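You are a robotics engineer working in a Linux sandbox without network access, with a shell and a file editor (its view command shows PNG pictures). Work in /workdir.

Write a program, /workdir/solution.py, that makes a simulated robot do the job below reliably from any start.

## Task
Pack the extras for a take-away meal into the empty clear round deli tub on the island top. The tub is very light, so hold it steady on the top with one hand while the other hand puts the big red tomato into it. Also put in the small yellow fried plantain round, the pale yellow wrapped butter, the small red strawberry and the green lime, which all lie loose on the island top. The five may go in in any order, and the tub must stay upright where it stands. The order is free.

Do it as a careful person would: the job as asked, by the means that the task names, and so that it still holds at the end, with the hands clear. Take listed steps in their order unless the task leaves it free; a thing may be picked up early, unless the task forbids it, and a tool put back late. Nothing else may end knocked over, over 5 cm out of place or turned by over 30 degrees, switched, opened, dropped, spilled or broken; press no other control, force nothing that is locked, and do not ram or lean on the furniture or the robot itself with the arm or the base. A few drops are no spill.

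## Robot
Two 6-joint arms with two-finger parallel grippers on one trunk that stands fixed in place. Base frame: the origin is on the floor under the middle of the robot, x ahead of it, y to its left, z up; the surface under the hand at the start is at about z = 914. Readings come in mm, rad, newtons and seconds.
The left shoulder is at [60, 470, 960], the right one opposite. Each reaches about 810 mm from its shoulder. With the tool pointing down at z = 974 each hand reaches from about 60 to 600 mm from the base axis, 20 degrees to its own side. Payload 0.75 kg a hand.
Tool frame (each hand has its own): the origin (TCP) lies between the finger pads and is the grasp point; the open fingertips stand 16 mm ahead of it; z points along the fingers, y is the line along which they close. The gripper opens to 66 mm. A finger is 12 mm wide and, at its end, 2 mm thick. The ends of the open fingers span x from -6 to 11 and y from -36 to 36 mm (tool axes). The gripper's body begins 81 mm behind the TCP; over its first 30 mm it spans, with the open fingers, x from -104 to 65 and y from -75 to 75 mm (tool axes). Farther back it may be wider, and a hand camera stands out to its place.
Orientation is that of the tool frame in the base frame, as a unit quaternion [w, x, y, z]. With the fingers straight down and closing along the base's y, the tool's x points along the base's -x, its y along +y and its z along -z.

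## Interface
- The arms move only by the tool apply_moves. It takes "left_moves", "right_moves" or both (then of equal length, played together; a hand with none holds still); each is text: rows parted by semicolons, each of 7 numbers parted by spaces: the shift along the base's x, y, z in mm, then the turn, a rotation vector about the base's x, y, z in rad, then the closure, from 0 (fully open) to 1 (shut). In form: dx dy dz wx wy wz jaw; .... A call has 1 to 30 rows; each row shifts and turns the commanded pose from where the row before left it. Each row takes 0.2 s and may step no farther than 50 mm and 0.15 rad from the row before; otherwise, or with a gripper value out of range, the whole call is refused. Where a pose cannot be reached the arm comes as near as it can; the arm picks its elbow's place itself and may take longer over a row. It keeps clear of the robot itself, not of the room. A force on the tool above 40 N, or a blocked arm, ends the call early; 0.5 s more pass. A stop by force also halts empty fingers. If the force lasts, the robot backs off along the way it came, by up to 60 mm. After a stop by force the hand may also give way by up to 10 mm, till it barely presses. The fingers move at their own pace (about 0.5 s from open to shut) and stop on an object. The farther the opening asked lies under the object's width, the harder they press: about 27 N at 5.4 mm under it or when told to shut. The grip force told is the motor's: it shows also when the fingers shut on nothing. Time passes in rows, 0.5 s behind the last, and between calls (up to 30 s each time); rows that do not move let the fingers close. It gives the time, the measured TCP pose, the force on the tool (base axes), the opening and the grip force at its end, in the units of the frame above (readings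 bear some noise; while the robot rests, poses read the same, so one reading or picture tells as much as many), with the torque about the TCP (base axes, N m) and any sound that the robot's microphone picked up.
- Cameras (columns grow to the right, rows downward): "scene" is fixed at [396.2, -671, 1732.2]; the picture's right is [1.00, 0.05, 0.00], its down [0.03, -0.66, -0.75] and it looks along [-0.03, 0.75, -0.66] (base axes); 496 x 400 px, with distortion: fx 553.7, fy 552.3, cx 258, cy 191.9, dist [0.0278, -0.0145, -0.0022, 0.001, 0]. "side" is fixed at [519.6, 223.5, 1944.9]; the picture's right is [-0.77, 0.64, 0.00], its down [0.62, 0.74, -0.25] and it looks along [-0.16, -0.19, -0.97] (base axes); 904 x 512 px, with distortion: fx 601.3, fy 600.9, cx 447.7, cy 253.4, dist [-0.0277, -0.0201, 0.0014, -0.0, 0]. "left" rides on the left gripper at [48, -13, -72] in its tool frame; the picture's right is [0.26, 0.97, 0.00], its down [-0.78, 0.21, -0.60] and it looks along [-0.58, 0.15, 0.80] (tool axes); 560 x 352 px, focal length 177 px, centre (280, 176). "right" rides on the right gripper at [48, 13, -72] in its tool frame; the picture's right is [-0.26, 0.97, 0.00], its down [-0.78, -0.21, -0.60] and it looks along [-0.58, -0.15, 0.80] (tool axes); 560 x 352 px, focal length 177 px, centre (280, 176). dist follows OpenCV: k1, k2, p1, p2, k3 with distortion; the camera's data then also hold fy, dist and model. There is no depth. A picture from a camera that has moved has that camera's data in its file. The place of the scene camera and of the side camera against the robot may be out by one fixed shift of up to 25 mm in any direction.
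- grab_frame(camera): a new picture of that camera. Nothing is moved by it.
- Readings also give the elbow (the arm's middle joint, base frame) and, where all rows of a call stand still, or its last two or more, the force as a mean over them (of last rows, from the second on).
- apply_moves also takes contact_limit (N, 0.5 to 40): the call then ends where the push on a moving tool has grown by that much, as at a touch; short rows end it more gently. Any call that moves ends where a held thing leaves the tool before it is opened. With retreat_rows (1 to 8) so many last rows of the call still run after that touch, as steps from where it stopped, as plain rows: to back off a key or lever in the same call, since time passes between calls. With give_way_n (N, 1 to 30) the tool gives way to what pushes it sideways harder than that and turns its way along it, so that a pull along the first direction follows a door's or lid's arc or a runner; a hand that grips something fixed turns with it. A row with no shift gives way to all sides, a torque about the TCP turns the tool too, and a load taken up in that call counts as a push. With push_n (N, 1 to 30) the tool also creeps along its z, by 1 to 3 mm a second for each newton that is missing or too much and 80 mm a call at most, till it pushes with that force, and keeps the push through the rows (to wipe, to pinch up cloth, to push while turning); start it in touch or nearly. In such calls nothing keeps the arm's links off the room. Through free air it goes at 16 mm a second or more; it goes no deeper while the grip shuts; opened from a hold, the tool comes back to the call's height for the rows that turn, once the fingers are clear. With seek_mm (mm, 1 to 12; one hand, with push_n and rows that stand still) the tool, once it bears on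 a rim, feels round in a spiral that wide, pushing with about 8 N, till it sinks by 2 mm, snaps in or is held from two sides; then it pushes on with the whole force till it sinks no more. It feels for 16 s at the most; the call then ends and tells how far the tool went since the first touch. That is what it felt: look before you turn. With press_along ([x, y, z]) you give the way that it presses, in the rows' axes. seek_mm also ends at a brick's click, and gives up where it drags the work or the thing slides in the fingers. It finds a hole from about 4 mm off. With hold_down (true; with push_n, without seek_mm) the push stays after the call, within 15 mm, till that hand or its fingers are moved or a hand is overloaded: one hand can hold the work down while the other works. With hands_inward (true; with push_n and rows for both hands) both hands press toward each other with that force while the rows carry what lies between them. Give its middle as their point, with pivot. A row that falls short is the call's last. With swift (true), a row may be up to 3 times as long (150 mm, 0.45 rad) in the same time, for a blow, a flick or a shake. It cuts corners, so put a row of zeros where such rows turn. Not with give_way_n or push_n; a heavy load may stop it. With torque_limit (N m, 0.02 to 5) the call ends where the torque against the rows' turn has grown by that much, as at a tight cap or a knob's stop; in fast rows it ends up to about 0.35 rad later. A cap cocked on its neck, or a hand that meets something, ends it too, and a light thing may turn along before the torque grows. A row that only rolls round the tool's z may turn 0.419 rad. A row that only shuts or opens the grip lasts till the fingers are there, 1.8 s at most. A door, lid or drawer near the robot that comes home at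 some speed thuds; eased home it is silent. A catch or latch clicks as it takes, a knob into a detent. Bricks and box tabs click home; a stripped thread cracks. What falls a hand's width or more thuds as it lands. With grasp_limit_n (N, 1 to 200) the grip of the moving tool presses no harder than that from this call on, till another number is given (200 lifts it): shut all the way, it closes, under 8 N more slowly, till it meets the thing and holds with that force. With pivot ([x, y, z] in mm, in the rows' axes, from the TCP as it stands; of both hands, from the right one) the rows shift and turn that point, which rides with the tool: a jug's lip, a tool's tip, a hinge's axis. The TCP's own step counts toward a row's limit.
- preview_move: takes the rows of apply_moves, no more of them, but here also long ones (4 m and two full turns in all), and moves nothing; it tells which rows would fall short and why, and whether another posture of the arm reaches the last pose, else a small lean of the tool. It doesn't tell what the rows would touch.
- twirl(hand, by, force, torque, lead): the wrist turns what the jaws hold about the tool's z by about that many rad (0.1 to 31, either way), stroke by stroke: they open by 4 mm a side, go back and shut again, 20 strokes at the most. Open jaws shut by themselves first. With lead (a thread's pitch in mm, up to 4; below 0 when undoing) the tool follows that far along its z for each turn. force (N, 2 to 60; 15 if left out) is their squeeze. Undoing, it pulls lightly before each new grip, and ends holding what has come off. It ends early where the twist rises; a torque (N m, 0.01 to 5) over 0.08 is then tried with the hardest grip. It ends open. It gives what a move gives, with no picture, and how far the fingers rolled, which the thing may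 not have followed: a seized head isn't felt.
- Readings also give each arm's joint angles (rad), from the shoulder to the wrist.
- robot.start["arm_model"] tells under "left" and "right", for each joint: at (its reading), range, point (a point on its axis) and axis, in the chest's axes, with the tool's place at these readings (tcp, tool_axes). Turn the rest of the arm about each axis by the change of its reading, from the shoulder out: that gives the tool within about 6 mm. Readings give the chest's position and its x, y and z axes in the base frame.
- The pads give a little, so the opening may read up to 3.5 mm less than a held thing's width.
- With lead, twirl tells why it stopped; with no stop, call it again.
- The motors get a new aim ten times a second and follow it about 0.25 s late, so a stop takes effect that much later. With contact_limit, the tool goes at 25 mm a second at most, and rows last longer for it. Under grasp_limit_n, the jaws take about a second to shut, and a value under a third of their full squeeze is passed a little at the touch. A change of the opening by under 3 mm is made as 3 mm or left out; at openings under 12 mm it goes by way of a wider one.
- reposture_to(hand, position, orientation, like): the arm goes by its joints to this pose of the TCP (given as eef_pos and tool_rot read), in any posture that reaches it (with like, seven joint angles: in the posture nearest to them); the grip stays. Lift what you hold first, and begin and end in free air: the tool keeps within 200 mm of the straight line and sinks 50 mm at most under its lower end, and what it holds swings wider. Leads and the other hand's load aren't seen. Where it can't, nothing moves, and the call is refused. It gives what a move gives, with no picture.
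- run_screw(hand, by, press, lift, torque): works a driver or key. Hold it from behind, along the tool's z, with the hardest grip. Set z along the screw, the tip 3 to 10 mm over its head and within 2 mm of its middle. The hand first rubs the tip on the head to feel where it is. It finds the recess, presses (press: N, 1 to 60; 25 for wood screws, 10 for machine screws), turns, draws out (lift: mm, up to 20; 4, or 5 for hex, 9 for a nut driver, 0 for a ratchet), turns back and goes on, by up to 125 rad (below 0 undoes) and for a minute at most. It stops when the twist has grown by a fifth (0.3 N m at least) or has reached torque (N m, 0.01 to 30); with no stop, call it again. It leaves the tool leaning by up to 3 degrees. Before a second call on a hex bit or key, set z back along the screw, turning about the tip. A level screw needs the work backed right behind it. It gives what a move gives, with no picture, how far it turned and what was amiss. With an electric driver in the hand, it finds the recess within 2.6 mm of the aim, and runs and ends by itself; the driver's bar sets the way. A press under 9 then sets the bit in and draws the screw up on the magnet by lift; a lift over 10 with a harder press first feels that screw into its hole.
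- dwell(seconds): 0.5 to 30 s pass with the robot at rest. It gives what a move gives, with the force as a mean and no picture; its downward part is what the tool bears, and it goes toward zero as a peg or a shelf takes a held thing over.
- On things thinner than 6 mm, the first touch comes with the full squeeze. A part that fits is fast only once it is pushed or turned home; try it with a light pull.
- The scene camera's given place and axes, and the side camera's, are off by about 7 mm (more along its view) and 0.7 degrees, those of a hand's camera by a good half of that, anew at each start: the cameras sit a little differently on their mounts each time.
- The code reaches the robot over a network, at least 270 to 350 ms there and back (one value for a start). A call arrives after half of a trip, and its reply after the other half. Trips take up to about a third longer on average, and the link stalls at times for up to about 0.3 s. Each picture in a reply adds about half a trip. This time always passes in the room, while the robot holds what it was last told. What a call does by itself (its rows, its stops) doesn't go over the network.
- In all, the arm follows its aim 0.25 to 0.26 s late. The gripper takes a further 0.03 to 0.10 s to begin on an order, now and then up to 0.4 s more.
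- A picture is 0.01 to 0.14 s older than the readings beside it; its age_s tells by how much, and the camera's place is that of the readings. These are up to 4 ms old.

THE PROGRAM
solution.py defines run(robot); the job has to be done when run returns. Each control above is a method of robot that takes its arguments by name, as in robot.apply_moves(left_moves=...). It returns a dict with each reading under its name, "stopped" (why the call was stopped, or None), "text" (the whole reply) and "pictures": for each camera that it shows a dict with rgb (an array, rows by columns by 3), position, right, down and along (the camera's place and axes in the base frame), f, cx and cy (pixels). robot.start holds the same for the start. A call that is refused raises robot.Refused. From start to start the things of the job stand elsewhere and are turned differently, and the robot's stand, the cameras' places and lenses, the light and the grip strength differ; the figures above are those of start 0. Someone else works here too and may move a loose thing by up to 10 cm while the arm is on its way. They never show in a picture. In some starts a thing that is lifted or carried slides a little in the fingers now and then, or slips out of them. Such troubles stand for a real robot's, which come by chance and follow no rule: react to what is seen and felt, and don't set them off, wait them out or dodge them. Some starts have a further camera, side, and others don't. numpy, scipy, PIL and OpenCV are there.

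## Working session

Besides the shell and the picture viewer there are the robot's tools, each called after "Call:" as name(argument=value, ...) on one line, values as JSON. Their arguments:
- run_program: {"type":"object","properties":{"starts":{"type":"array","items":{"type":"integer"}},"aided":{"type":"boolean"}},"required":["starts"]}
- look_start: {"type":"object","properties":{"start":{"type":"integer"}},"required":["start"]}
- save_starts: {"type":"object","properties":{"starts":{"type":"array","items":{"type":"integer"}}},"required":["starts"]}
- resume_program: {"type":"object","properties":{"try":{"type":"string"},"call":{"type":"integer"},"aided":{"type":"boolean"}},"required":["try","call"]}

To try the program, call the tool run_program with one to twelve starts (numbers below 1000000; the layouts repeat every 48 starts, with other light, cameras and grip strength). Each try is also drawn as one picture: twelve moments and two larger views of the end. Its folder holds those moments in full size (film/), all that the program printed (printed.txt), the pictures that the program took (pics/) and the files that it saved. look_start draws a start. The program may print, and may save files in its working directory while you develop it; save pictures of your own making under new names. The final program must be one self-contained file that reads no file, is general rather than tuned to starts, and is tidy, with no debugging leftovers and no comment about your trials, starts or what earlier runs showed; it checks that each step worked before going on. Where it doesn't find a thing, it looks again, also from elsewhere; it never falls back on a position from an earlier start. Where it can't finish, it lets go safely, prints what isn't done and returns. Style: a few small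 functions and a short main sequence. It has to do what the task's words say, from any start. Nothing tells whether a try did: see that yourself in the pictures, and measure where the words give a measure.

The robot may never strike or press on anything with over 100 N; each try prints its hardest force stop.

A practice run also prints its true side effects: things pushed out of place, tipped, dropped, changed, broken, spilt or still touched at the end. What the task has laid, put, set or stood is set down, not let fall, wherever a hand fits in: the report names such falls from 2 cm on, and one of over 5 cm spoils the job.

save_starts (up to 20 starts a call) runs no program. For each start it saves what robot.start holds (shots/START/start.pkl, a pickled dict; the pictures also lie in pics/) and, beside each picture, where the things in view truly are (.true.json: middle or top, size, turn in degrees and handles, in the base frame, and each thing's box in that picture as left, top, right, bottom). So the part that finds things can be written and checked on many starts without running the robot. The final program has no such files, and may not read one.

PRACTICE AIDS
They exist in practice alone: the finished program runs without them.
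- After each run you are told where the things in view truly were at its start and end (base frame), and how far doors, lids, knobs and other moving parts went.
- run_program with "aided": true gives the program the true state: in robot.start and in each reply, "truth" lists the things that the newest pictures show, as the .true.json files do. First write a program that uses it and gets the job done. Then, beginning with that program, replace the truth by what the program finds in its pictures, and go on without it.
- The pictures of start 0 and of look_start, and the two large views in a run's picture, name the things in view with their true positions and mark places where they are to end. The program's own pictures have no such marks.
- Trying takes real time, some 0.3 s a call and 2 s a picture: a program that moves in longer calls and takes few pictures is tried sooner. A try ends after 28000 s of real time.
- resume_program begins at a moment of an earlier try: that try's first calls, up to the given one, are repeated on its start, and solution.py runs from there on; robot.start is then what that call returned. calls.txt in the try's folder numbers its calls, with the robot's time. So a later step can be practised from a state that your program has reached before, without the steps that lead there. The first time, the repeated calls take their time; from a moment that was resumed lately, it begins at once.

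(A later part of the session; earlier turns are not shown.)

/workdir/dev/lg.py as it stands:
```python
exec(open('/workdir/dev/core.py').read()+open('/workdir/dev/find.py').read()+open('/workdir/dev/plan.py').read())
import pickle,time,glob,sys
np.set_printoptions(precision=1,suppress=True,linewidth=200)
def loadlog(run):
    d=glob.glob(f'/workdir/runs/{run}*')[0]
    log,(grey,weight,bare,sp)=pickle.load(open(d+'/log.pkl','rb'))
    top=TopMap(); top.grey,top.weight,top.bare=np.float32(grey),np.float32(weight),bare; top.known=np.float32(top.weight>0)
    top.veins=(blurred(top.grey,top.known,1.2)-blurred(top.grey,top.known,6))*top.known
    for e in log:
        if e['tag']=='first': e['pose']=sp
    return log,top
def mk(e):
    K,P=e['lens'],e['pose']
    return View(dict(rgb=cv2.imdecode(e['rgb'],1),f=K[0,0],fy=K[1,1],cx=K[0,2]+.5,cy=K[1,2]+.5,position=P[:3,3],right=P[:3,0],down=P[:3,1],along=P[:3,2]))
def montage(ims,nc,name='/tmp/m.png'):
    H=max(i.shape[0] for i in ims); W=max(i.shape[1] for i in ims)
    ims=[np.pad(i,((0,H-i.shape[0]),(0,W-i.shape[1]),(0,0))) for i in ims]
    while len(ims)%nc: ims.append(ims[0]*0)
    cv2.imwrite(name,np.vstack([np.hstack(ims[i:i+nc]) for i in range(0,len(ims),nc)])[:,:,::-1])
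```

```bash
cd /workdir; cat dev/job.py; cat dev/debug.py; cat dev/build.sh
```

```text
# ---------------------------------------------------------------- the job

class Job:
    """What is known of the top, and the steps of packing."""

    def __init__(self, robot):
        self.robot = robot
        self.arms = [Arm(robot, "left"), Arm(robot, "right")]
        self.foods = menu()
        self.tub = self.top = self.scene_pose = None
        self.holder = None   # the arm that is at the tub to steady it

    def other(self, arm):
        return self.arms[arm is self.arms[0]]

    def heights(self, without=None):
        loads = [without] + [arm.load for arm in self.arms]
        return relief(self.tub, [food for food in self.foods if food.frame is not None and food not in loads])

    # looking

    def scene(self):
        view = View(self.robot.grab_frame(camera="scene")["pictures"]["scene"])
        view.pose = view.pose if self.scene_pose is None else self.scene_pose
        return view

    def look(self, arm):
        view = arm.snap()
        if self.top.place(view, 50):
            arm.trust(view)
        return view

    def tour(self, top, shift):
        """Pictures from above the top by both hands, each with its matches and its place as read."""
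        shots = []
        for arm in self.arms:
            for x, y, z, lean in ((270, 120, 1120, 0.15), (420, 160, 1110, 0.4), (290, 340, 1120, 0.15)):
                arm.move(pose([x + shift, (y - shift) * arm.outward, z], tool_axes([lean, -0.1 * arm.outward, -0.2 * arm.outward])))
                view = arm.snap()
                matches = top.place(view)
                if matches:
                    arm.trust(view)
                    shots.append((view, matches, (arm.read @ arm.mount)[:3, 3]))
            self.park(arm)
        if len(shots) < 2:
            raise Setback("the cameras do not show the island top")
        return zip(*shots)

    def survey(self, shift):
        """Map the top, from places shifted by so many mm, and find the tub and the foods."""
        scene, rough, first = self.scene(), TopMap(), self.top is None
        rough.add(scene)
        views, matches, places = self.tour(rough, shift)
        adjust(scene, views, matches, places)
        self.scene_pose, self.top, views = scene.pose, TopMap(), [scene, *views]
        for view in views:
            self.top.add(view)
        self.top.bare = rough.bare
        for arm in self.arms:
            arm.error[:3, 3] = 0
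        self.find_tub(views, 130)
        for food in self.foods:
            if (not food.packed or food.strayed(views, self.tub)) and food.find(views, self.tub) and first:
                food.note_lookalikes(views, self.tub)

    def find_tub(self, views, far=25):
        """Find the tub no farther than this from where it was; gives how far it has moved."""
        evidence = sum(tub_evidence(view, self.top) for view in views)
        if self.tub is not None:
            x, y = np.ogrid[MAP_X:MAP_X + MAP_ROWS, MAP_Y:MAP_Y + MAP_COLS]
            doubt = np.interp(np.hypot(x - self.tub[0], y - self.tub[1]), [0, 4, 12, far, far + 5], [0, 1, 3, 3, 50])
            evidence = evidence - doubt * np.sqrt(len(views))
        before, self.tub = self.tub, np.unravel_index(evidence.argmax(), evidence.shape) + np.array([MAP_X, MAP_Y], float)
        shift = self.tub - (self.tub if before is None else before)
        for food in self.foods:
            if food.packed:
                food.frame[:2, 3] += shift
        return np.linalg.norm(shift)

    def follow(self, food, views):
        """Find a loose food again; gives how far it has moved."""
        before = food.frame
        if not food.find(views, self.tub) or food.packed:
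            raise Setback(f"the {food.name} is not where it was")
        return apart(food.frame, before)

    # moving

    def clear(self, arm, frames):
        """The height of the TCP from which the open hand and its load clear all things at these poses."""
        points = np.vstack([hand_points(66)] + ([skin(arm.load, arm.grip) + [0, 0, 15]] if arm.load else []))
        return (frames[..., 2, 3] + sunk(frames, points, np.maximum(widened(self.heights(), 15), TALLEST))).max() + 12

    def travel(self, arm, target):
        """Go clear of all things to this pose, or to above it."""
        level = self.clear(arm, np.array([arm.pose, *arm.path(target, 15)]))
        arm.rise(level - arm.pose[2, 3])
        arm.move(raised(target, max(level - target[2, 3], 0)))

    def park(self, arm):
        place = pose([290, 420 * arm.outward, 1130], tool_axes([0.3, 0, 0]))
        if np.linalg.norm(arm.pose[:3, 3] - place[:3, 3]) > 25:
            arm.rise(1080 - arm.pose[2, 3])
            arm.move(place, 45)

    def let_go(self, arm, gap=6):
        """Open a little, rise and open fully. Fingers that jam against the tub's wall first go higher."""
        width = min(arm.width + gap, 66)
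        for _ in range(3):
            arm.open_to(width)
            if arm.width > width - 1.5:
                break
            arm.open_to(0)
            arm.rise(8, pace=4, fine=True)
        if arm.load:
            arm.load.frame, arm.load = arm.pose @ arm.grip, None
        arm.rise(25, pace=10, fine=True)
        arm.rise(self.clear(arm, arm.pose) - arm.pose[2, 3])
        arm.open_to(66)

    # steps

    def pick(self, arm, food):
        self.park(self.other(arm))
        for _ in range(4):
            grasp, cost = plan_grasp(arm, food, self.heights(food))
            if cost > HOPELESS:
                raise Setback(f"the {food.name} is out of reach")
            self.travel(arm, raised(grasp, 60))
            if self.follow(food, [self.look(arm), self.scene()]) < 12:
                break
        else:
            raise Setback(f"the {food.name} does not lie still")
        grasp, _ = plan_grasp(arm, food, self.heights(food), grasp)
        arm.hover(grasp, max(food.half[2] + 15 - food.in_hand[2], 25))
        if food.agreement(food.frame, [arm.snap()]) < 0.45:
            raise Setback(f"the {food.name} is not between the fingers")
        if arm.lower(grasp) > 6:
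            raise Setback(f"the fingers do not get round the {food.name}")
        arm.force = food.force
        arm.open_to(0)
        arm.load, arm.grip = food, np.linalg.inv(arm.pose) @ food.frame
        arm.grip[1, 3] = 0
        self.check_grip(arm)
        arm.rise(25, pace=12, fine=True)
        self.check_grip(arm)

    @staticmethod
    def holds(arm):
        return arm.load is not None and 0.6 < arm.width / (2 * arm.load.half[0]) < 1.35

    def check_grip(self, arm):
        if not self.holds(arm):
            raise Setback(f"the {arm.load.name} is not in the hand")

    def set_down(self, arm):
        place = plan_handover(arm, self.other(arm), self.heights(), self.top.bare)
        self.travel(arm, place)
        self.look(arm)
        self.check_grip(arm)
        arm.hover(place)
        arm.lower(place)
        self.let_go(arm)

    def lowering(self, arm, food):
        grip = arm.grip if arm.load else pose(food.in_hand, tool_axes([0, 0, np.pi / 2]))
        return Lowering(arm, food, grip, self.tub, self.heights(food))

    def hold_tub(self, holder, arm):
        """Take hold of the tub, out of the other hand's way; gives the hold, or None if it is out of reach."""
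        self.travel(arm, pose([self.tub[0] - 80, self.tub[1] + 230 * arm.outward, 1000], tool_axes([0.15, -0.15 * arm.outward, 0])))
        self.check_grip(arm)
        for _ in range(3):
            before, (hold, width), cost = self.tub, *plan_hold(holder, self.lowering(arm, arm.load))
            if cost > HOPELESS + 100:
                print("Not done: the other hand does not reach the tub to steady it.")
                return None
            self.holder = holder
            holder.open_to(max(width, 30))
            self.travel(holder, raised(hold, 45))
            if self.find_tub([self.look(holder), self.scene()]) < 10:
                break
        hold[:2, 3] += self.tub - before
        holder.hover(hold)
        if width < 66:
            holder.lower(hold)
            holder.force = 5
            holder.open_to(0)
        else:
            holder.lower(raised(hold, 5))
            holder.send([np.zeros(6)] * 10, push_n=2, press_along=[0, 0, -1], hold_down=True)
        if abs(holder.pose[2, 3] - hold[2, 3]) > 14 or width < 66 and not 1.5 < holder.width < 12:
            raise Setback("the fingers missed the tub")
        return holder.pose, width

    def release_tub(self):
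        if self.holder:
            self.park(self.other(self.holder))
            self.let_go(self.holder, 18)
            self.holder = None

    def put_in(self, arm, hold=None):
        food = arm.load
        for _ in range(3):
            release, _, _ = self.lowering(arm, food).best(hold)
            self.travel(arm, release)
            view = self.look(arm)
            if hold or self.find_tub([view, self.scene()]) < 10:
                break
        self.check_grip(arm)
        release, gap, _ = self.lowering(arm, food).best(hold, release)
        arm.hover(release)
        arm.lower(release)
        self.check_grip(arm)
        self.let_go(arm)
        food.frame, food.packed = raised(food.frame, -gap), True

    def check_packed(self, arm, food):
        self.travel(arm, plan_look(arm, np.r_[self.tub, RIM]))
        views = [self.look(arm), self.scene()]
        self.find_tub(views)
        for upper in self.foods:
            if upper is not food and upper.packed and upper.frame[2, 3] > RIM - 22:
                upper.find(views, self.tub)
        if not (food.find(views, self.tub) and food.packed):
            raise Setback(f"the {food.name} is not seen in the tub")

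    def pack(self, food):
        """Put one food in, with the hand that gets it lowest; the other hand brings it over if need be."""
        food.tries += 1
        if food.frame is None:
            raise Setback(f"the {food.name} is not in sight")
        reaches = {arm: plan_grasp(arm, food, self.heights(food))[1] < HOPELESS for arm in self.arms}
        arm = min(self.arms, key=lambda arm: self.lowering(arm, food).best()[2] + 8 * (not reaches[arm]))
        partner = self.other(arm)
        if not reaches[arm]:
            self.pick(partner, food)
            self.set_down(partner)
        self.pick(arm, food)
        hold = self.hold_tub(partner, arm) if food.name == "tomato" else None
        self.put_in(arm, hold)
        self.release_tub()
        self.check_packed(partner if hold else arm, food)

    def free_hands(self):
        """Let go of the tub, set down what is held, and bring both hands clear."""
        for arm in self.arms:
            if self.holds(arm):
                arm.rise(self.clear(arm, arm.pose) - arm.pose[2, 3])
            elif arm is not self.holder and (arm.jaw or arm.pose[2, 3] < 1080):
                self.let_go(arm, 6 if arm.width > 12 else 20)
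        self.release_tub()
        for arm in sorted(self.arms, key=self.holds):
            if arm.load:
                self.set_down(arm)
            self.park(arm)

    def waiting(self):
        """The foods that are still to be packed; one that gives trouble waits for the others."""
        return sorted((food for food in self.foods if not food.packed and food.tries < 6), key=lambda food: food.tries // 3)


def attempt(step, *arguments):
    """Whether the step worked."""
    try:
        step(*arguments)
        return True
    except Setback as setback:
        print("Setback:", setback)
        return False


def run(robot):
    job = Job(robot)
    for shift in [0, 20, -20, 40] * 4:
        if attempt(job.survey, shift):
            if not job.waiting():
                break
            all(attempt(job.pack, food) for food in job.waiting())
        any(attempt(job.free_hands) for _ in range(3))
    for food in job.foods:
        if not food.packed:
            print(f"Not done: the {food.name} is not in the tub.")


# ================================================================ development only
import pickle as _pickle, time as _time, traceback as _tb, functools as _ft
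np.set_printoptions(precision=1, suppress=True, linewidth=220)
_CALLS = []
_T, _LOG, _S = {}, [], dict(calls=0, t=0, job=None)


class _Robot:
    def __init__(s, robot):
        s._r = robot; s.start = robot.start; s.Refused = robot.Refused; s._note(robot.start)

    def _note(s, reply):
        for t in reply.get("truth") or []:
            for key in ("deli tub", "tomato", "strawberry", "butter", "lime", "plantain"):
                if key in t["name"]: _T[key] = t
        _S["t"] = reply.get("time_s", _S["t"])

    def __getattr__(s, name):
        def call(**k):
            _S["calls"] += 1
            reply = getattr(s._r, name)(**k); s._note(reply)
            _CALLS.append((name, k, {a: b for a, b in reply.items() if a not in ("pictures", "truth")}, dict(_T)))
            if name == "grab_frame" and k["camera"] != "scene" and _S["job"]:
                arm = [a for a in _S["job"].arms if a.side == k["camera"]][0]
                _S["creep"] = np.array(reply["pictures"][arm.side]["position"]) - (arm.read @ _S.setdefault("m" + arm.side, _S["m0"][arm.side]))[:3, 3]
            if reply.get("stopped"): _say("STOPPED", reply["stopped"][:150], *[(reply[s + "_eef_pos"], reply[s + "_contact_force"]) for s in ("left", "right") if s + "_moves" in k])
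            for line in reply.get("text", "").split("\n"):
                if any(w in line.lower() for w in ("short", "sound", "thud", "heard", "itself")): _say("TEXT", line[:200])
            return reply
        return call


_OUT = open("log.txt", "w")
_print = print


def _say(*a): _print("[%3d %3.0fs]" % (_S["calls"], _S["t"]), *a, flush=True, file=_OUT)


def print(*a):
    _say("PRINT", *a); _print("[%d]" % _S["calls"], *[str(x)[-400:] for x in a])


def _state(job):
    tub = np.array(_T["deli tub"]["centre"][:2]) if _T else None
    if job.tub is None: return
    out = "tub %s" % job.tub + ("" if tub is None else " err %s tilt %s" % (job.tub - tub, _T["deli tub"]["tilt"]))
    for f in job.foods:
        if f.frame is None: out += " | %s None" % f.name[:4]; continue
        out += " | %s " % f.name[:4]
        if f.packed: out += "IN%s" % np.round(f.frame[:3, 3] - [*job.tub, TOP])
        if f.name in _T:
            c = np.array(_T[f.name]["centre"])
            out += ("true%s" % (c - [*tub, TOP])) if f.packed else "e%s" % np.round(f.frame[:3, 3] - c)
        elif not f.packed: out += "%s" % np.round(f.frame[:3, 3])
    _say(out)


def _wrap(cls, name, before=None, after=None):
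    plain = getattr(cls, name)

    @_ft.wraps(plain)
    def call(*a, **k):
        if before: before(*a, **k)
        result = plain(*a, **k)
        if after: after(result, *a, **k)
        return result
    setattr(cls, name, call)


def _names(a): return [getattr(x, "side", None) or getattr(x, "name", "") for x in a]


def _keep(view, tag):
    job = _S["job"]
    _LOG.append(dict(tag=tag, call=_S["calls"], rgb=cv2.imencode(".png", view.rgb)[1], lens=view.lens, view=view, truth=dict(_T),
                     hands=[(a.pose, a.width, a.load and a.load.name, a.grip, a.mount) for a in job.arms] if job else None,
                     foods={f.name: (None if f.frame is None else f.frame.copy(), f.packed) for f in job.foods} if job else None,
                     tub=job and job.tub))


def _settle():
    for entry in _LOG:
        if "view" in entry: entry["pose"] = entry.pop("view").pose


_wrap(Job, "__init__", after=lambda r, job, robot: _S.update(job=job, m0={a.side: np.linalg.inv(a.read) @ View(robot.start["pictures"][a.side]).pose for a in job.arms}))
for _n in ("pack", "pick", "set_down", "hold_tub", "put_in", "check_packed", "free_hands", "look_again"):
    if hasattr(Job, _n): _wrap(Job, _n, before=lambda job, *a, n=_n, **k: (_settle(), _say("==" if n in ("pack", "free_hands") else "--", n, *_names(a))))
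for _n in ("survey", "check_packed"):
    _wrap(Job, _n, after=lambda r, job, *a: _state(job))
_wrap(Job, "scene", after=lambda v, job: _keep(v, "scene"))
_wrap(Arm, "snap", after=lambda v, arm: _keep(v, arm.side))
_wrap(Job, "survey", before=lambda job, s: _say("== survey"),
      after=lambda r, job, s: _S.setdefault("top", (np.float16(job.top.grey), np.float16(job.top.weight), job.top.bare, job.scene_pose)))
_wrap(TopMap, "place", after=lambda r, top, view, *a: None if r else _say("NOT PLACED"))
_wrap(Arm, "trust", before=lambda arm, view: _S.update(e=arm.error),
      after=lambda r, arm, view: _say("   look", arm.side, "jump", arm.error[:3, 3] - _S["e"][:3, 3], np.degrees(turn_of(_S["e"][:3, :3].T @ arm.error[:3, :3]))))
_wrap(Arm, "lower", after=lambda r, arm, target, *a: _say("   lowered", arm.side, target[:3, 3] - [*_S["job"].tub, TOP], "ang", np.degrees(tool_angles(target[:3, :3])).round(), "err", arm.pose[:3, 3] - target[:3, 3], np.degrees(turn_of(arm.pose[:3, :3] @ target[:3, :3].T)), "F %.0f" % np.linalg.norm(_CALLS[-1][2][arm.side + "_contact_force"]),
      *(["load", (arm.pose @ arm.grip)[:3, 3] - [*_S["job"].tub, TOP], "true", np.array(_T[arm.load.name]["centre"]) - [*_T["deli tub"]["centre"][:2], TOP] if _T else ""] if arm.load else [])))
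_wrap(Arm, "open_to", after=lambda r, arm, w: w < 66 and _say("   jaw", arm.side, "%.1f" % w, "->", arm.width, _CALLS[-1][2][arm.side + "_grasp_force"]))
_wrap(Job, "follow", after=lambda r, job, f, views: _say("   follow", f.name, "moved %.1f agree %.2f" % (r, f.agreement(f.frame, views)), f.frame[:3, 3] - (_T[f.name]["centre"] if _T else 0)))
_wrap(Job, "find_tub", after=lambda r, job, views, *a: _say("   tub moved %.1f" % r, job.tub - (_T["deli tub"]["centre"][:2] if _T else 0), "tilt", _T and (_T["deli tub"]["tilt"], _T["deli tub"]["yaw"], _T["deli tub"]["centre"]),
      ["%.1f/%.1f" % (e[tuple(np.int32(job.tub - [MAP_X, MAP_Y]))], e.max()) for e in _S.pop("ev")]))
_plain_evidence = tub_evidence


def tub_evidence(*a):
    e = _plain_evidence(*a); _S.setdefault("ev", []).append(e); return e


_plain_run = run


def run(robot):
    t0 = _time.time()
    try:
        _plain_run(_Robot(robot))
    except Exception:
        print(_tb.format_exc())
    _settle()
    _say("end; cpu %.0f real %.0f" % (_time.process_time(), _time.time() - t0))
    _pickle.dump((_LOG, _S.get("top")), open("log.pkl", "wb"))
    _pickle.dump((robot.start, _CALLS), open("calls.pkl", "wb"))

_wrap(Arm, "move", after=lambda r, arm, t, pace=30, fine=False: pace <= 20 and _say("     moved err", arm.pose[:3, 3] - t[:3, 3], "slack", arm.slack))
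_wrap(Food, "agreement", after=lambda r, f, frame, views: len(views) == 1 and _say("   between %.2f" % r))
#!/bin/sh
cd /workdir/dev
cat core.py find.py plan.py job.py > final.py
if [ "$1" = final ]; then cp final.py ../solution.py; else cat final.py debug.py $1 > ../solution.py; fi
python3 -m py_compile ../solution.py && wc -l final.py; rm -rf ../__pycache__
```

```bash
cd /workdir; cat dev/e.py; python3 dev/e.py 019; cat dev/w.sh; cat dev/d5.py; cat dev/sim.py; ls runs/019_start0
```

```text
# end states and setbacks of runs
import pickle,sys,glob,re,numpy as np
for run in sorted(glob.glob('/workdir/runs/'+sys.argv[1]+'*'),key=lambda r:(r.split('_')[0],int(r.split('start')[1]))):
    try: start,C=pickle.load(open(run+'/calls.pkl','rb'))
    except Exception: print(run,'no data'); continue
    T0,T=C[0][3],C[-1][3]; tub=np.array(T['deli tub']['centre']); 
    first=[c[3]['deli tub']['centre'] for c in C if 'deli tub' in c[3]][0]
    out='%-14s %3d tub %4.0f t%d yaw %3d'%(run.split('/')[-1],len(C),np.linalg.norm(tub[:2]-first[:2]),max(c[3]['deli tub']['tilt'] for c in C if 'deli tub' in c[3]),(T['deli tub']['yaw']-[c[3]['deli tub']['yaw'] for c in C if 'deli tub' in c[3]][0]+180)%360-180)
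    for n in ('strawberry','tomato','butter','lime','plantain'):
        c=np.array(T[n]['centre'])-[*tub[:2],914]; out+=' | %s r%3.0f z%3.0f'%(n[0],np.hypot(*c[:2]),c[2])
    L=open(run+'/log.txt').read()
    print(out,[re.sub(r'\[ *(\d+) .*?\] PRINT (Setback: )?(the )?',r'\1 ',l)[:50] for l in L.split('\n') if 'PRINT' in l])
019_start0     206 tub   10 t0 yaw  -3 | s r 33 z 19 | t r 12 z 32 | b r 24 z 84 | l r 31 z 66 | p r 30 z 78 []
019_start1     194 tub   17 t5 yaw   0 | s r 28 z 17 | t r 14 z 28 | b r 17 z 79 | l r 27 z 72 | p r 39 z 93 []
019_start3     300 tub    6 t7 yaw   6 | s r 30 z 17 | t r 12 z 28 | b r 23 z 67 | l r 29 z 74 | p r 30 z 64 ['127 butter slipped from the fingers', '159 butter slipped from the fingers']
019_start4     213 tub    9 t4 yaw  -1 | s r 29 z 17 | t r 12 z 28 | b r 26 z 73 | l r 29 z 73 | p r 29 z 67 []
019_start5     212 tub   11 t5 yaw  12 | s r 27 z 17 | t r 17 z 28 | b r 13 z 74 | l r 35 z 88 | p r 35 z 88 []
019_start6     182 tub   11 t1 yaw  12 | s r 26 z 15 | t r 14 z 28 | b r 24 z 75 | l r 26 z 73 | p r 32 z 85 []
019_start17    212 tub    1 t0 yaw  -2 | s r 30 z 19 | t r 14 z 32 | b r 25 z 74 | l r 28 z 75 | p r 32 z 76 []
019_start20    225 tub   13 t3 yaw   8 | s r 26 z 15 | t r 15 z 28 | b r 21 z 76 | l r 26 z 71 | p r 27 z 77 []
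#!/bin/sh
# w.sh RUN from to
awk -v a=$2 -v b=$3 '{split($0,x,/[][ ]+/); if (x[2]>=a && x[2]<=b) print}' /workdir/runs/$1/log.txt | cut -c1-${4:-230}
import pickle,sys,numpy as np
for run in sys.argv[1:]:
    start,C=pickle.load(open(f'/workdir/runs/{run}/calls.pkl','rb'))
    last={}
    print(run)
    for i,(name,k,rep,T) in enumerate(C):
        tub=np.array(T['deli tub']['centre'])
        for n,t in T.items():
            c=np.array(t['centre'])-([0,0,0] if n=='deli tub' else [tub[0],tub[1],914])
            if n!='deli tub' and (np.hypot(*c[:2])>50): continue
            key=(tuple(t['centre']),t['yaw'],t['tilt'])
            if n not in last or np.abs(np.subtract(key[0],last[n][0])).max()>1 or abs(key[1]-last[n][1])>3 or abs(key[2]-last[n][2])>3:
                print('  %3d %-10s'%(i+1,n),c,'yaw',t['yaw'],'tilt',t['tilt'],t['foot_top_z']); last[n]=key
import os,sys,time
os.environ['OMP_NUM_THREADS']=os.environ['OPENBLAS_NUM_THREADS']='1'
import numpy as np
PK={}; exec(open('pk2.py').read().split("if __name__=='__main__'")[0].replace("exec(open('pk.py').read().split(\"if __name__\")[0])",open('pk.py').read().split("if __name__")[0]),PK)
exec(open('p1.py').read().split("if __name__")[0])
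cv2.setNumThreads(1)
np.set_printoptions(precision=0,suppress=True,linewidth=220)
KEY=dict(tomato='T',strawberry='S',butter='B',plantain='P',lime='L')
def body(food,frame,tub):
    F=frame@pose([0,0,3 if food.name=='butter' else 0],turn(UP*np.pi/2) if food.name=='butter' else np.eye(3))
    return F[:3,3]-[*tub,TOP],F[:3,:3]
def unbody(food,c,r,tub):
    return pose(c+[*tub,TOP],r)@np.linalg.inv(pose([0,0,3 if food.name=='butter' else 0],turn(UP*np.pi/2) if food.name=='butter' else np.eye(3)))
def simulate(s,order,mu=0.6,verbose=False):
    arms,foods,tub=setup(s); rng=np.random.default_rng(s)
    byk={KEY[f.name]:f for f in foods}; names,C,R_=[],[],[]; mem={}; info=[]
    for k in order:
        f=byk[k]; H=relief(tub,[g for g in foods if g is not f])
        plans={a:plan_grasp(a,f,H) for a in arms}
        nominal=pose(f.in_hand,tool_axes([0,0,np.pi/2]))
        arm=min(arms,key=lambda a:Lowering(a,f,nominal,tub,H).best()[2]+8*(plans[a][1]>HOPELESS)); other=arms[arm is arms[0]]
        grasp,cost=plans[arm]; hand=''
        if cost>HOPELESS:
            hand='*'; g2=plans[other][0]; other.load=f; other.grip=np.linalg.inv(g2)@f.frame; other.read=g2
            f.frame=plan_handover(other,arm,H,np.pad(np.ones((450,700),np.uint8),((100,150),(300,300))))@other.grip; other.load=None
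            grasp,cost=plan_grasp(arm,f,H)
        grip=np.linalg.inv(grasp)@f.frame; low=Lowering(arm,f,grip,tub,H); hold=None; extra=''
        if k=='T':
            hold,c=plan_hold(other,low); extra=' w%d c%.0f'%(hold[1],c)
        tool,gap,c=low.best(hold)
        c0,r0=body(f,tool@grip,tub); c0=c0+np.r_[rng.normal(size=2)*1.5,2]
        names.append(k); C.append(c0.copy()); R_.append(r0); mem=PK['dem'](names,C,R_,mu,mem=mem)
        for kk,cc,rr in zip(names,C,R_): byk[kk].frame=unbody(byk[kk],cc,rr,tub)
        info.append('%s%s%s r%2.0f z%3.0f l%2.0f>%2.0f%s'%(k,arm.side[0],hand or ' ',np.hypot(*c0[:2]),c0[2],np.degrees(np.arccos(-tool[2,2])),C[-1][2],extra))
    z={k:c[2] for k,c in zip(names,C)}
    print('%2d'%s,[int(np.linalg.norm(tub-a.shoulder[:2])) for a in arms],' | '.join(info),'|| Tr%2.0f'%np.hypot(*C[names.index('T')][:2]),np.array([z[k] for k in 'TSBPL']),flush=True)
    return [z[k] for k in 'TSBPL']
if __name__=='__main__':
    for x in sys.argv[3:]: exec(open(x).read())
    out=np.array([simulate(s,sys.argv[1]) for s in eval(sys.argv[2])])
    print('median',np.median(out,0),'max sorted',np.sort(out.max(1)))
calls.pkl
calls.txt
film
film.png
log.pkl
log.txt
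pics
printed.txt
solution.py
```

View /workdir/runs/019_start1/film.png

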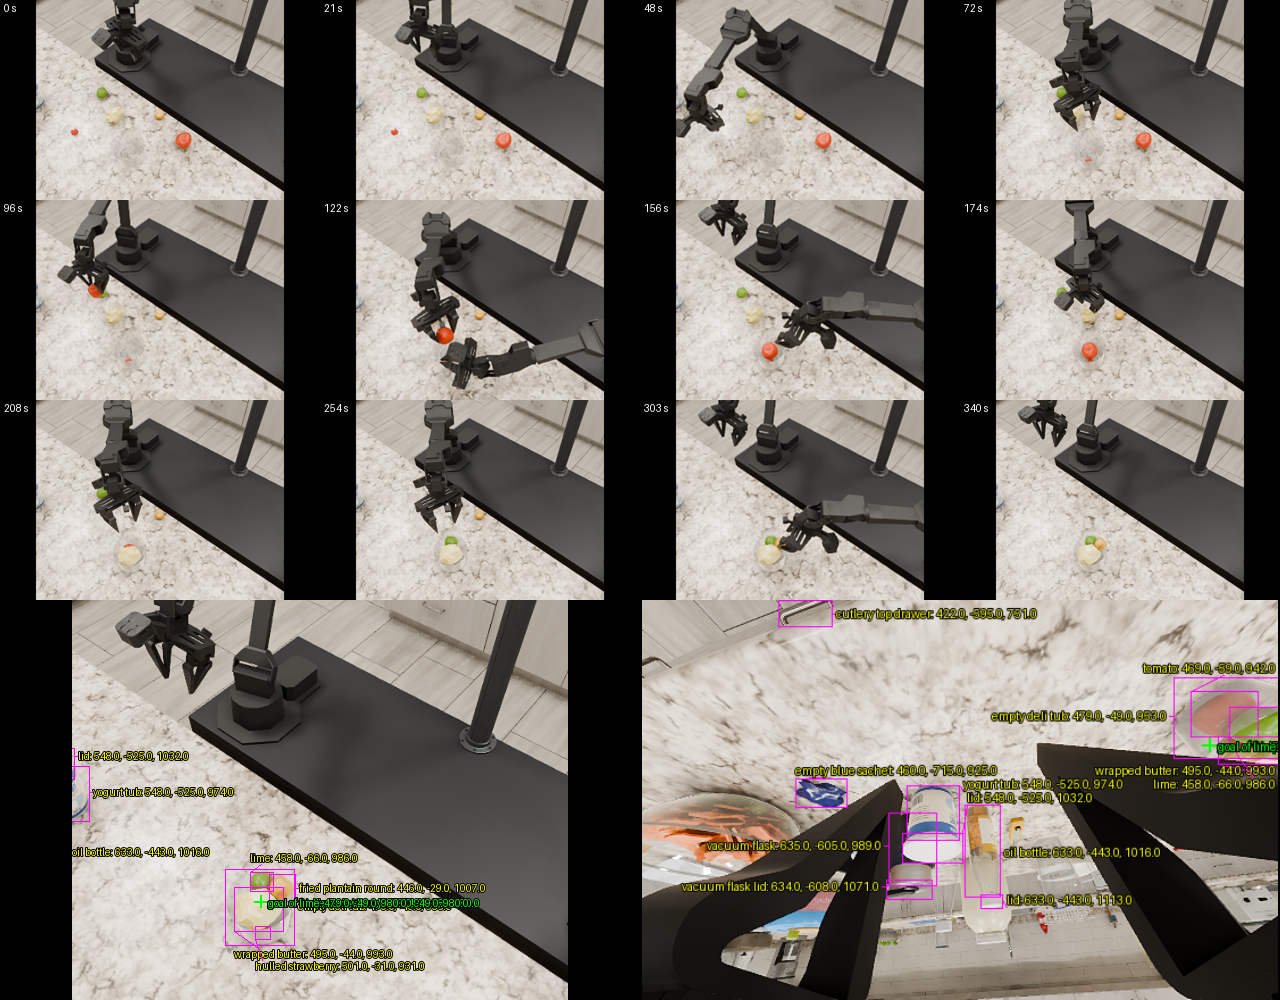

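```bash
cd /workdir/dev; cat pk.py; cat pk2.py; cat p1.py; cat h2.py; cat h3.py; ls ../shots | wc -l
```

```text
import numpy as np, sys, time
from scipy.spatial.transform import Rotation as Rt
np.set_printoptions(precision=0,suppress=True,linewidth=200)
def fib(n):
    z=np.linspace(-1,1,n+2)[1:-1]; a=2.39996*np.arange(n); r=np.sqrt(1-z*z); return np.c_[r*np.cos(a),r*np.sin(a),z]
U=fib(200)
def sq(h,p): return U/(np.abs(U)**p).sum(1)[:,None]**(1/p)*h
def tomato():
    r=np.hypot(U[:,0],U[:,1]); P=U/((r**2.5+np.abs(U[:,2])**2.5)**(1/2.5))[:,None]*[29.3,28.5,24.5]
    P[:,:2]*=(1+0.08*np.minimum(P[:,2]-6,0)/24)[:,None]; return P
def butter():
    P=sq(np.array([37,24.5,31]),2.15); P[:,:2]*=(1-0.10*np.maximum(P[:,2]+8,0)/31)[:,None]; return P
a=np.arange(8)*np.pi/4; b=np.arange(12)*np.pi/6
SH=dict(T=tomato(),B=butter(),L=U*[21.5,24.5,20.5],P=np.array([[19*np.cos(t),19*np.sin(t),z] for t in a for z in (-14,14)]),
  S=np.array([[r*np.cos(t),r*np.sin(t),z] for t in b for r,z in((10,-13),(13,-6),(12,3),(7,10),(2,13))]))
MASS=dict(T=90,B=50,L=45,P=25,S=10)
D=np.float32(fib(1500))
def rad(z): return 41+(np.minimum(z,78)-5)*11/73
WALL=np.array([[np.cos(t),np.sin(t),0] for t in np.arange(24)*np.pi/12])
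RING=np.r_[[np.r_[52*w[:2],78] for w in np.array([[np.cos(t),np.sin(t),0] for t in np.arange(72)*np.pi/36])]]
def relax(names,C,R,iters=500,g=0.02,free=None,lock=(),weights=None,noise=0.0,rng=None):
    C=[c.copy() for c in C]; R=[r.copy() for r in R]; n=len(names); V=np.zeros((n,6))
    for it in range(iters):
        P=[SH[k]@r.T for k,r in zip(names,R)]
        S=[np.float32(p)@D.T for p in P]; hi=[s.max(0)+D@c for s,c in zip(S,C)]; lo=[s.min(0)+D@c for s,c in zip(S,C)]
        F=np.zeros((n,6)); pen=0
        for i in range(n):
            F[i,2]-=g*(weights(names[i],C[i][2]) if weights else MASS[names[i]]/40)
            W=P[i]+C[i]; r=np.hypot(W[:,0],W[:,1])+1e-9
            d=np.where(W[:,2]<80,r-rad(W[:,2]),np.minimum(r-52-(W[:,2]-80)*1.0,9)); m=d>0
            if m.any():
                nn=np.c_[-W[m,:2]/r[m,None],np.where(W[m,2]<80,.15,1.)]; f=nn*(d[m]*d[m].max()/d[m].sum())[:,None]
                F[i,:3]+=f.sum(0); F[i,3:]+=np.cross(P[i][m],f).sum(0); pen=max(pen,d.max())
            d=5-W[:,2]; m=d>0
            if m.any():
                f=np.outer(d[m]*d[m].max()/d[m].sum(),[0,0,1]); F[i,:3]+=f.sum(0); F[i,3:]+=np.cross(P[i][m],f).sum(0)
            for j in range(i):
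                o=hi[j]-lo[i]; k=o.argmin()
                if o[k]>0:
                    f=D[k]*o[k]; pi=P[i][S[i][:,k].argmin()]; pj=P[j][S[j][:,k].argmax()]; pen=max(pen,o[k])
                    F[i,:3]+=f; F[i,3:]+=np.cross(pi,f); F[j,:3]-=f; F[j,3:]-=np.cross(pj,f)
        V=0.85*V+0.15*F*[1,1,1,1/400,1/400,1/400]
        if noise: V+=noise*(1-it/iters)*rng.normal(size=V.shape)*[1,1,1,.05,.05,.05]
        for i in range(n):
            C[i]=C[i]+V[i,:3]
            if names[i] not in lock: R[i]=Rt.from_rotvec(V[i,3:]).as_matrix()@R[i]
    return C,R,pen
def show(names,C,R): return ' '.join('%s%s/%d,%d'%(k,c,np.degrees(np.arccos(min(1,abs(r[2,2])))),np.degrees(np.arcsin(min(1,abs(r[2,0]))))) for k,c,r in sorted(zip(names,C,R),key=lambda e:e[1][2]))
if __name__=='__main__':
    rng=np.random.default_rng(int(sys.argv[1])); t0=time.time(); out=[]
    while time.time()-t0<float(sys.argv[2]):
        names=list('TBLPS'); C=[np.r_[rng.uniform(-20,20,2),rng.uniform(20,75)] for k in names]
        R=[Rt.random(random_state=rng).as_matrix() if rng.random()<.5 else Rt.from_rotvec([0,0,rng.uniform(0,7)]).as_matrix() for k in names]
        C,R,pen=relax(names,C,R,700,0.25,weights=lambda k,z:np.clip(np.exp((z-65)/15),0.2,2),noise=0.05,rng=rng)
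        out.append((max(c[2] for c in C),pen,show(names,C,R)))
    out.sort()
    print(len(out),np.percentile([o[0] for o in out],[10,25,50,75,90]))
    for o in out[:22]: print('%.0f %.1f %s'%o)
exec(open('pk.py').read().split("if __name__")[0])
# small DEM with friction
INERT=dict(T=300,B=380,L=200,P=150,S=70)
def dem(names,C,R,mu,steps=450,mem=None):
    n=len(names); V=np.zeros((n,6)); m=np.array([MASS[k]/40 for k in names]); I=m*np.array([INERT[k] for k in names]); g=0.012; K=0.12
    mem={} if mem is None else mem
    for it in range(steps):
        P=[SH[k]@r.T for k,r in zip(names,R)]
        S=[np.float32(p)@D.T for p in P]; hi=[s.max(0)+D@c for s,c in zip(S,C)]; lo=[s.min(0)+D@c for s,c in zip(S,C)]
        F=np.zeros((n,6)); F[:,2]=-g*m; con=[]
        for i in range(n):
            W=P[i]+C[i]; r=np.hypot(W[:,0],W[:,1])+1e-9
            d=np.where(W[:,2]<78,r-rad(W[:,2]),r-52-(W[:,2]-78)*1.0)
            if d.max()>0:
                sec=np.int32((np.arctan2(W[:,1],W[:,0])+np.pi)/(np.pi/4))
                for s in set(sec[d>0]):
                    k=np.where(sec==s,d,-1).argmax(); nn=np.r_[-W[k,:2]/r[k],.15 if W[k,2]<78 else 1.]; ln=np.linalg.norm(nn)
                    con.append(((i,'w',s),i,-1,W[k],nn/ln,d[k]/ln))
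            d=5-W[:,2]
            if d.max()>0:
                w=np.maximum(d,0); con.append(((i,'f'),i,-1,w@W/w.sum(),np.array([0,0,1.]),d.max()))
            for j in range(i):
                o=hi[j]-lo[i]; k=o.argmin()
                if o[k]>0:
                    wi=np.exp(-(S[i][:,k]-S[i][:,k].min())/.7); wj=np.exp((S[j][:,k]-S[j][:,k].max())/.7)
                    pi=wi@P[i]/wi.sum()+C[i]; pj=wj@P[j]/wj.sum()+C[j]
                    p=pj if names[i]=='P' else pi if names[j]=='P' else (pi+pj)/2
                    con.append(((i,j),i,j,p,np.float64(D[k]),o[k]))
        new={}
        for key,i,j,p,nn,d in con:
            v=V[i,:3]+cr(V[i,3:],p-C[i]); me=m[i]
            if j>=0: v=v-V[j,:3]-cr(V[j,3:],p-C[j]); me=min(me,m[j])
            me=max(min(me,1),.4); vn=v@nn; fn=max(K*me*d-0.25*me*vn,0); vt=v-vn*nn
            s=mem.get(key,0)+vt; s=s-(s@nn)*nn; ft=-0.3*K*me*s-0.06*me*vt; l=np.linalg.norm(ft)
            if l>mu*fn: ft*=mu*fn/l; s=-ft/(0.3*K*me)
            new[key]=s; f=fn*nn+ft
            F[i,:3]+=f; F[i,3:]+=cr(p-C[i],f)
            if j>=0: F[j,:3]-=f; F[j,3:]-=cr(p-C[j],f)
        mem=new
        V=0.995*V+np.c_[F[:,:3]/m[:,None],F[:,3:]/I[:,None]]; V[:,3:]*=0.99
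        for i in range(n): C[i]=C[i]+V[i,:3]; R[i]=Rt.from_rotvec(V[i,3:]).as_matrix()@R[i]
        if it>80 and np.abs(V*[1,1,1,20,20,20]).max()<0.006: break
    return mem
def cr(a,b): return np.array([a[1]*b[2]-a[2]*b[1],a[2]*b[0]-a[0]*b[2],a[0]*b[1]-a[1]*b[0]])
UPD=D[:,2]>0.02
def rest(k,r,xy,names,C,R):
    P=SH[k]@r.T; W=P[:,:2]+xy; rr=np.hypot(*W.T)
    z=(np.interp(rr,[41,52,60],[5,78,86])-P[:,2]).max(); lo=(P@D.T).min(0)+D[:,:2]@xy
    for kk,c,q in zip(names,C,R):
        hi=HI[kk]
        if (hi[~UPD&(D[:,2]>-.02)]-lo[~UPD&(D[:,2]>-.02)]).min()>0: z=max(z,((hi-lo)[UPD]/D[UPD,2]).min())
    return z
LOW=dict(S=32,P=36,L=42,T=64,B=55)
def trial(order,rng,mu,ttilt=0,noise=2.0):
    global HI
    names,C,R=[],[],[]; mem={}
    for k in order:
        HI={kk:(SH[kk]@q.T@D.T).max(0)+D@c for kk,c,q in zip(names,C,R)}
        best=None
        for a in rng.uniform(0,1)+np.arange(24)*np.pi/12:
            u=np.array([np.cos(a),np.sin(a)]); r=Rt.from_rotvec([0,0,a+np.pi/2]).as_matrix()
            if k=='T': r=r@Rt.from_rotvec([np.radians(ttilt),0,0]).as_matrix()
            ext=((SH[k]@r.T)[:,:2]@u).max()
            for rr in np.array([40,43,46,49,52])-ext:
                z=rest(k,r,u*rr,names,C,R); c=max(z,LOW[k]-12)-0.5*rr+rng.normal()*1.0
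                if best is None or c<best[0]: best=(c,u*rr,r)
        xy=best[1]+rng.normal(size=2)*noise; r=Rt.from_rotvec(rng.normal(size=3)*.15).as_matrix()@best[2]
        z=max(rest(k,r,xy,names,C,R)+4,LOW[k])
        names.append(k); C.append(np.r_[xy,z]); R.append(r); mem=dem(names,C,R,mu,mem=mem)
    return max(c[2] for c in C),show(names,C,R)
if __name__=='__main__':
    mu=float(sys.argv[1]); N=int(sys.argv[2])
    for spec in sys.argv[3:]:
        order,t=spec[:5],int(spec[5:] or 0); rng=np.random.default_rng(0); t0=time.time()
        out=sorted(trial(order,rng,mu,t) for _ in range(N))
        print(spec,'mu',mu,np.array([o[0] for o in out]),'%.0fs'%(time.time()-t0)); print('     ',out[1][1]); print('     ',out[N//2][1],flush=True)
exec(open('core.py').read()+open('find.py').read()+open('plan.py').read())
from common import load
import sys,time
np.set_printoptions(precision=2,suppress=True,linewidth=200)
class R: pass
def setup(s):
    st,tr=load(s); r=R(); r.start=st
    arms=[Arm(r,'left'),Arm(r,'right')]
    foods=menu()
    import json,glob
    T={}
    for fn in glob.glob(f'/workdir/shots/{s}/pics/*.true.json'):
        for t in json.load(open(fn))['things']: T[t['name']]=t
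    for f in foods:
        t=[t for n,t in T.items() if f.name in n][0]
        f.frame=pose([*t['centre'][:2],TOP+f.half[2]],turn(np.radians(t['yaw']+90)*UP))
    return arms,foods,np.array(T['empty deli tub']['centre'][:2])
if __name__=='__main__':
  for s in map(int,sys.argv[1:]):
    arms,foods,tub=setup(s)
    print('start',s,[int(np.linalg.norm(tub-a.shoulder[:2])) for a in arms])
    f=foods[1]; H=relief(tub,foods[2:])
    for a in arms:
        if np.linalg.norm(tub-a.shoulder[:2])>700: continue
        low=Lowering(a,f,pose(f.in_hand,np.eye(3)),tub,H); b=arms[a is arms[0]]
        hold,c=plan_hold(b,low); tool,c2=low.best(hold)
        print('  ',a.side,'free %.1f held %.1f'%(low.best()[1],c2),hold[1],tool_angles(hold[0][:3,:3]),hold[0][:3,3]-[*tub,TOP],'strain',b.strain(hold[0][None]),'put',tool_angles(tool[:3,:3]),(tool@low.grip)[:3,3]-[*tub,TOP])
exec(open('lg.py').read())
name=sys.argv[1]; f={f.name:f for f in menu()}[name]
g=np.arange(-44,45,1.0); G=np.stack(np.meshgrid(g,g,g,indexing='ij'),-1).reshape(-1,3)
out=np.zeros(len(G)); cnt=np.zeros(len(G)); n=0; crops=[]
for run in sys.argv[2:]:
    log,top=loadlog(run)
    for e in log:
        t=e['truth'].get(name)
        if not t or t['tilt']>1 or t['centre'][2]>950 or e['tag'] in('first',): continue
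        v=mk(e); c=np.array(t['centre']); F=pose(c,turn(np.radians(t['yaw'])*UP))
        d=np.linalg.norm(c-v.pose[:3,3]); px=v.pixels(c)
        if not(25<px[0]<v.rgb.shape[1]-25 and 25<px[1]<v.rgb.shape[0]-25) or (c-v.pose[:3,3])@v.pose[:3,2]<50: continue
        if e['tag']=='scene' and e['call']>30: continue
        m=f.mask(v)
        if f.agreement(pose(c-[0,0,5*(name=='butter')],F[:3,:3]@turn(UP*np.pi/2)),[v])<0.55: continue
        m=cv2.morphologyEx(m,cv2.MORPH_CLOSE,np.ones((7,7)))
        bare=(m==0)&(v.dark==0)&(v.chroma<13)
        p=np.int32(v.pixels(placed(F,G))+.5); ok=(p[:,0]>=0)&(p[:,1]>=0)&(p[:,0]<m.shape[1])&(p[:,1]<m.shape[0])
        out[ok]+=bare[p[ok,1],p[ok,0]]; cnt[ok]+=1; n+=1
        r=int(55*v.lens[0,0]/((c-v.pose[:3,3])@v.pose[:3,2])); crop=cv2.getRectSubPix(v.rgb,(2*r,2*r),tuple(map(float,px))); crops.append(cv2.resize(crop,(150,150),interpolation=cv2.INTER_CUBIC))
print(n)
V=(out/np.maximum(cnt,1)<0.13).reshape(89,89,89)&(g[None,None]>=-t['size'][2]/2)
ims=[]
for ax in range(3):
    im=np.uint8(V.any(ax).T[::-1]*255); im=cv2.resize(im,(150*2,150*2),interpolation=cv2.INTER_NEAREST); ims.append(np.dstack([im]*3))
for z in range(-30,40,5):
    s=V[:,:,44+z]
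    if s.any(): i,j=np.nonzero(s); print(z,'x',i.min()-44,i.max()-44,'y',j.min()-44,j.max()-44,'area',s.sum())
print('volume',V.sum()/1000,'centroid',G[V.ravel()].mean(0))
np.save('/tmp/hull_%s.npy'%name,G[V.ravel()])
montage(crops[:36],12,'/tmp/a.png'); A=cv2.imread('/tmp/a.png')[:,:,::-1]; B=np.hstack(ims); B=np.pad(B,((0,0),(0,A.shape[1]-B.shape[1]),(0,0)))
cv2.imwrite('/tmp/m.png',np.vstack([A,B])[:,:,::-1])
# scores of look-alikes in the surveys
exec(open('lg.py').read())
for run in sys.argv[1:]:
    log,top=loadlog(run); es=[e for e in log if e['call']<=14][:7]; views=[mk(e) for e in es]; T=es[-1]['truth']; tub=np.array(T['deli tub']['centre'][:2])
    out=run
    for f in menu():
        best=(0,None); true=0
        for view in views:
            _, _, stats, middles = cv2.connectedComponentsWithStats(f.mask(view))
            for area, middle in zip(stats[1:, 4], middles[1:]):
                frame = pose(view.ground(middle[None], TOP + f.half[2])[0], np.eye(3))
                sight = frame[:3, 3] - view.pose[:3, 3]
                depth = max(sight @ view.pose[:3, 2], 0)
                radius = np.sqrt(area / np.pi * depth ** 3 / np.linalg.norm(sight)) / view.lens[0, 0]
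                if 0.7 < radius / f.half.mean() < 1.35 and on_map(frame):
                    s=f.agreement(frame,views)
                    if np.linalg.norm(frame[:2,3]-T[f.name]['centre'][:2])<20: true=max(true,s)
                    elif s>best[0]: best=(s,frame[:2,3])
        out+=' | %s %.2f vs %.2f %s'%(f.name[:4],true,best[0],best[1] if best[0]>.2 else '')
    print(out)
60
```

```bash
cd /workdir/dev; time (python3 sim.py STBLP "range(0,4)" > /tmp/s1.txt & python3 sim.py BSTLP "range(0,4)" > /tmp/s2.txt; wait); cat /tmp/s1.txt /tmp/s2.txt
```

```text
 0 [556, 793] Sl  r21 z 32 l18>18 | Tl  r10 z 58 l13>32 w66 c105 | Bl  r22 z 84 l28>66 | Ll* r28 z 79 l11>78 | Pl  r34 z 76 l17>71 || Tr18 [32. 18. 66. 71. 77.]
 1 [675, 577] Sr  r23 z 34 l18>18 | Tr  r13 z 69 l18>30 w4 c59 | Br  r23 z 82 l34>69 | Lr  r28 z 75 l14>73 | Pr  r33 z 85 l25>85 || Tr15 [30. 18. 69. 85. 73.]
 2 [553, 664] Sl* r13 z 32 l 9>18 | Tl  r14 z 72 l15>31 w4 c62 | Bl  r19 z 82 l18>76 | Ll* r28 z 74 l15>70 | Pl  r28 z 72 l 5>68 || Tr13 [31. 18. 75. 68. 70.]
 3 [563, 750] Sl* r22 z 32 l14>18 | Tl  r15 z 72 l16>29 w4 c62 | Bl  r19 z 82 l18>75 | Ll* r24 z 70 l27>69 | Pl  r32 z 72 l 8>66 || Tr11 [29. 18. 74. 66. 69.]
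median [30. 18. 72. 70. 71.] max sorted [74. 75. 77. 85.]
 0 [556, 793] Bl  r11 z 60 l14>38 | Sl  r33 z 48 l23>22 | Tl  r23 z 78 l16>67 w66 c101 | Ll* r32 z 84 l10>82 | Pl  r33 z 78 l24>71 || Tr21 [67. 17. 36. 71. 82.]
 1 [675, 577] Br  r11 z 62 l17>37 | Sr  r32 z 56 l29>16 | Tr  r21 z 77 l20>60 w4 c73 | Lr  r29 z 80 l17>80 | Pr  r31 z 75 l24>70 || Tr24 [60. 16. 36. 70. 80.]
 2 [553, 664] Bl  r 9 z 59 l11>35 | Sl* r36 z 47 l27>17 | Tl  r20 z 77 l24>63 w4 c74 | Lr  r28 z 80 l48>77 | Pl  r27 z 71 l 4>67 || Tr24 [62. 17. 33. 67. 77.]
 3 [563, 750] Bl  r16 z 63 l14>36 | Sl* r32 z 50 l25>16 | Tl  r22 z 81 l28>63 w4 c79 | Ll* r29 z 78 l10>78 | Pl  r30 z 73 l20>89 || Tr24 [63. 16. 34. 89. 77.]
median [63. 16. 35. 71. 79.] max sorted [77. 80. 82. 89.]
real	0m34.709s
user	1m4.831s
sys	0m1.145s
```

```bash
cd /workdir/dev; cat > scan.sh <<'EOF'
#!/bin/sh
for o in "$@"; do echo "$o $(python3 sim.py $o 'range(0,10)' | tail -1)"; done
EOF
chmod +x scan.sh; (nohup ./scan.sh STBLP STBPL STLBP STPBL STLPB STPLB BSPTL BPSTL BSLTP BSTPL BPTLS BLTPS TPBLS TLBPS > /tmp/scan1.txt 2>&1 &) ; (nohup ./scan.sh LBTPS PBTLS SBTLP SBPTL SPBTL BLPST BLPTS BPLTS SPLTB SLBTP LPBTS TBLPS TSBLP PSBTL > /tmp/scan2.txt 2>&1 &); ls ../runs/019_start1/film; cat ../runs/019_start1/printed.txt
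```

```text
00_0s.png
01_21s.png
02_48s.png
03_72s.png
04_96s.png
05_122s.png
06_156s.png
07_174s.png
08_208s.png
09_254s.png
10_303s.png
11_340s.png
```

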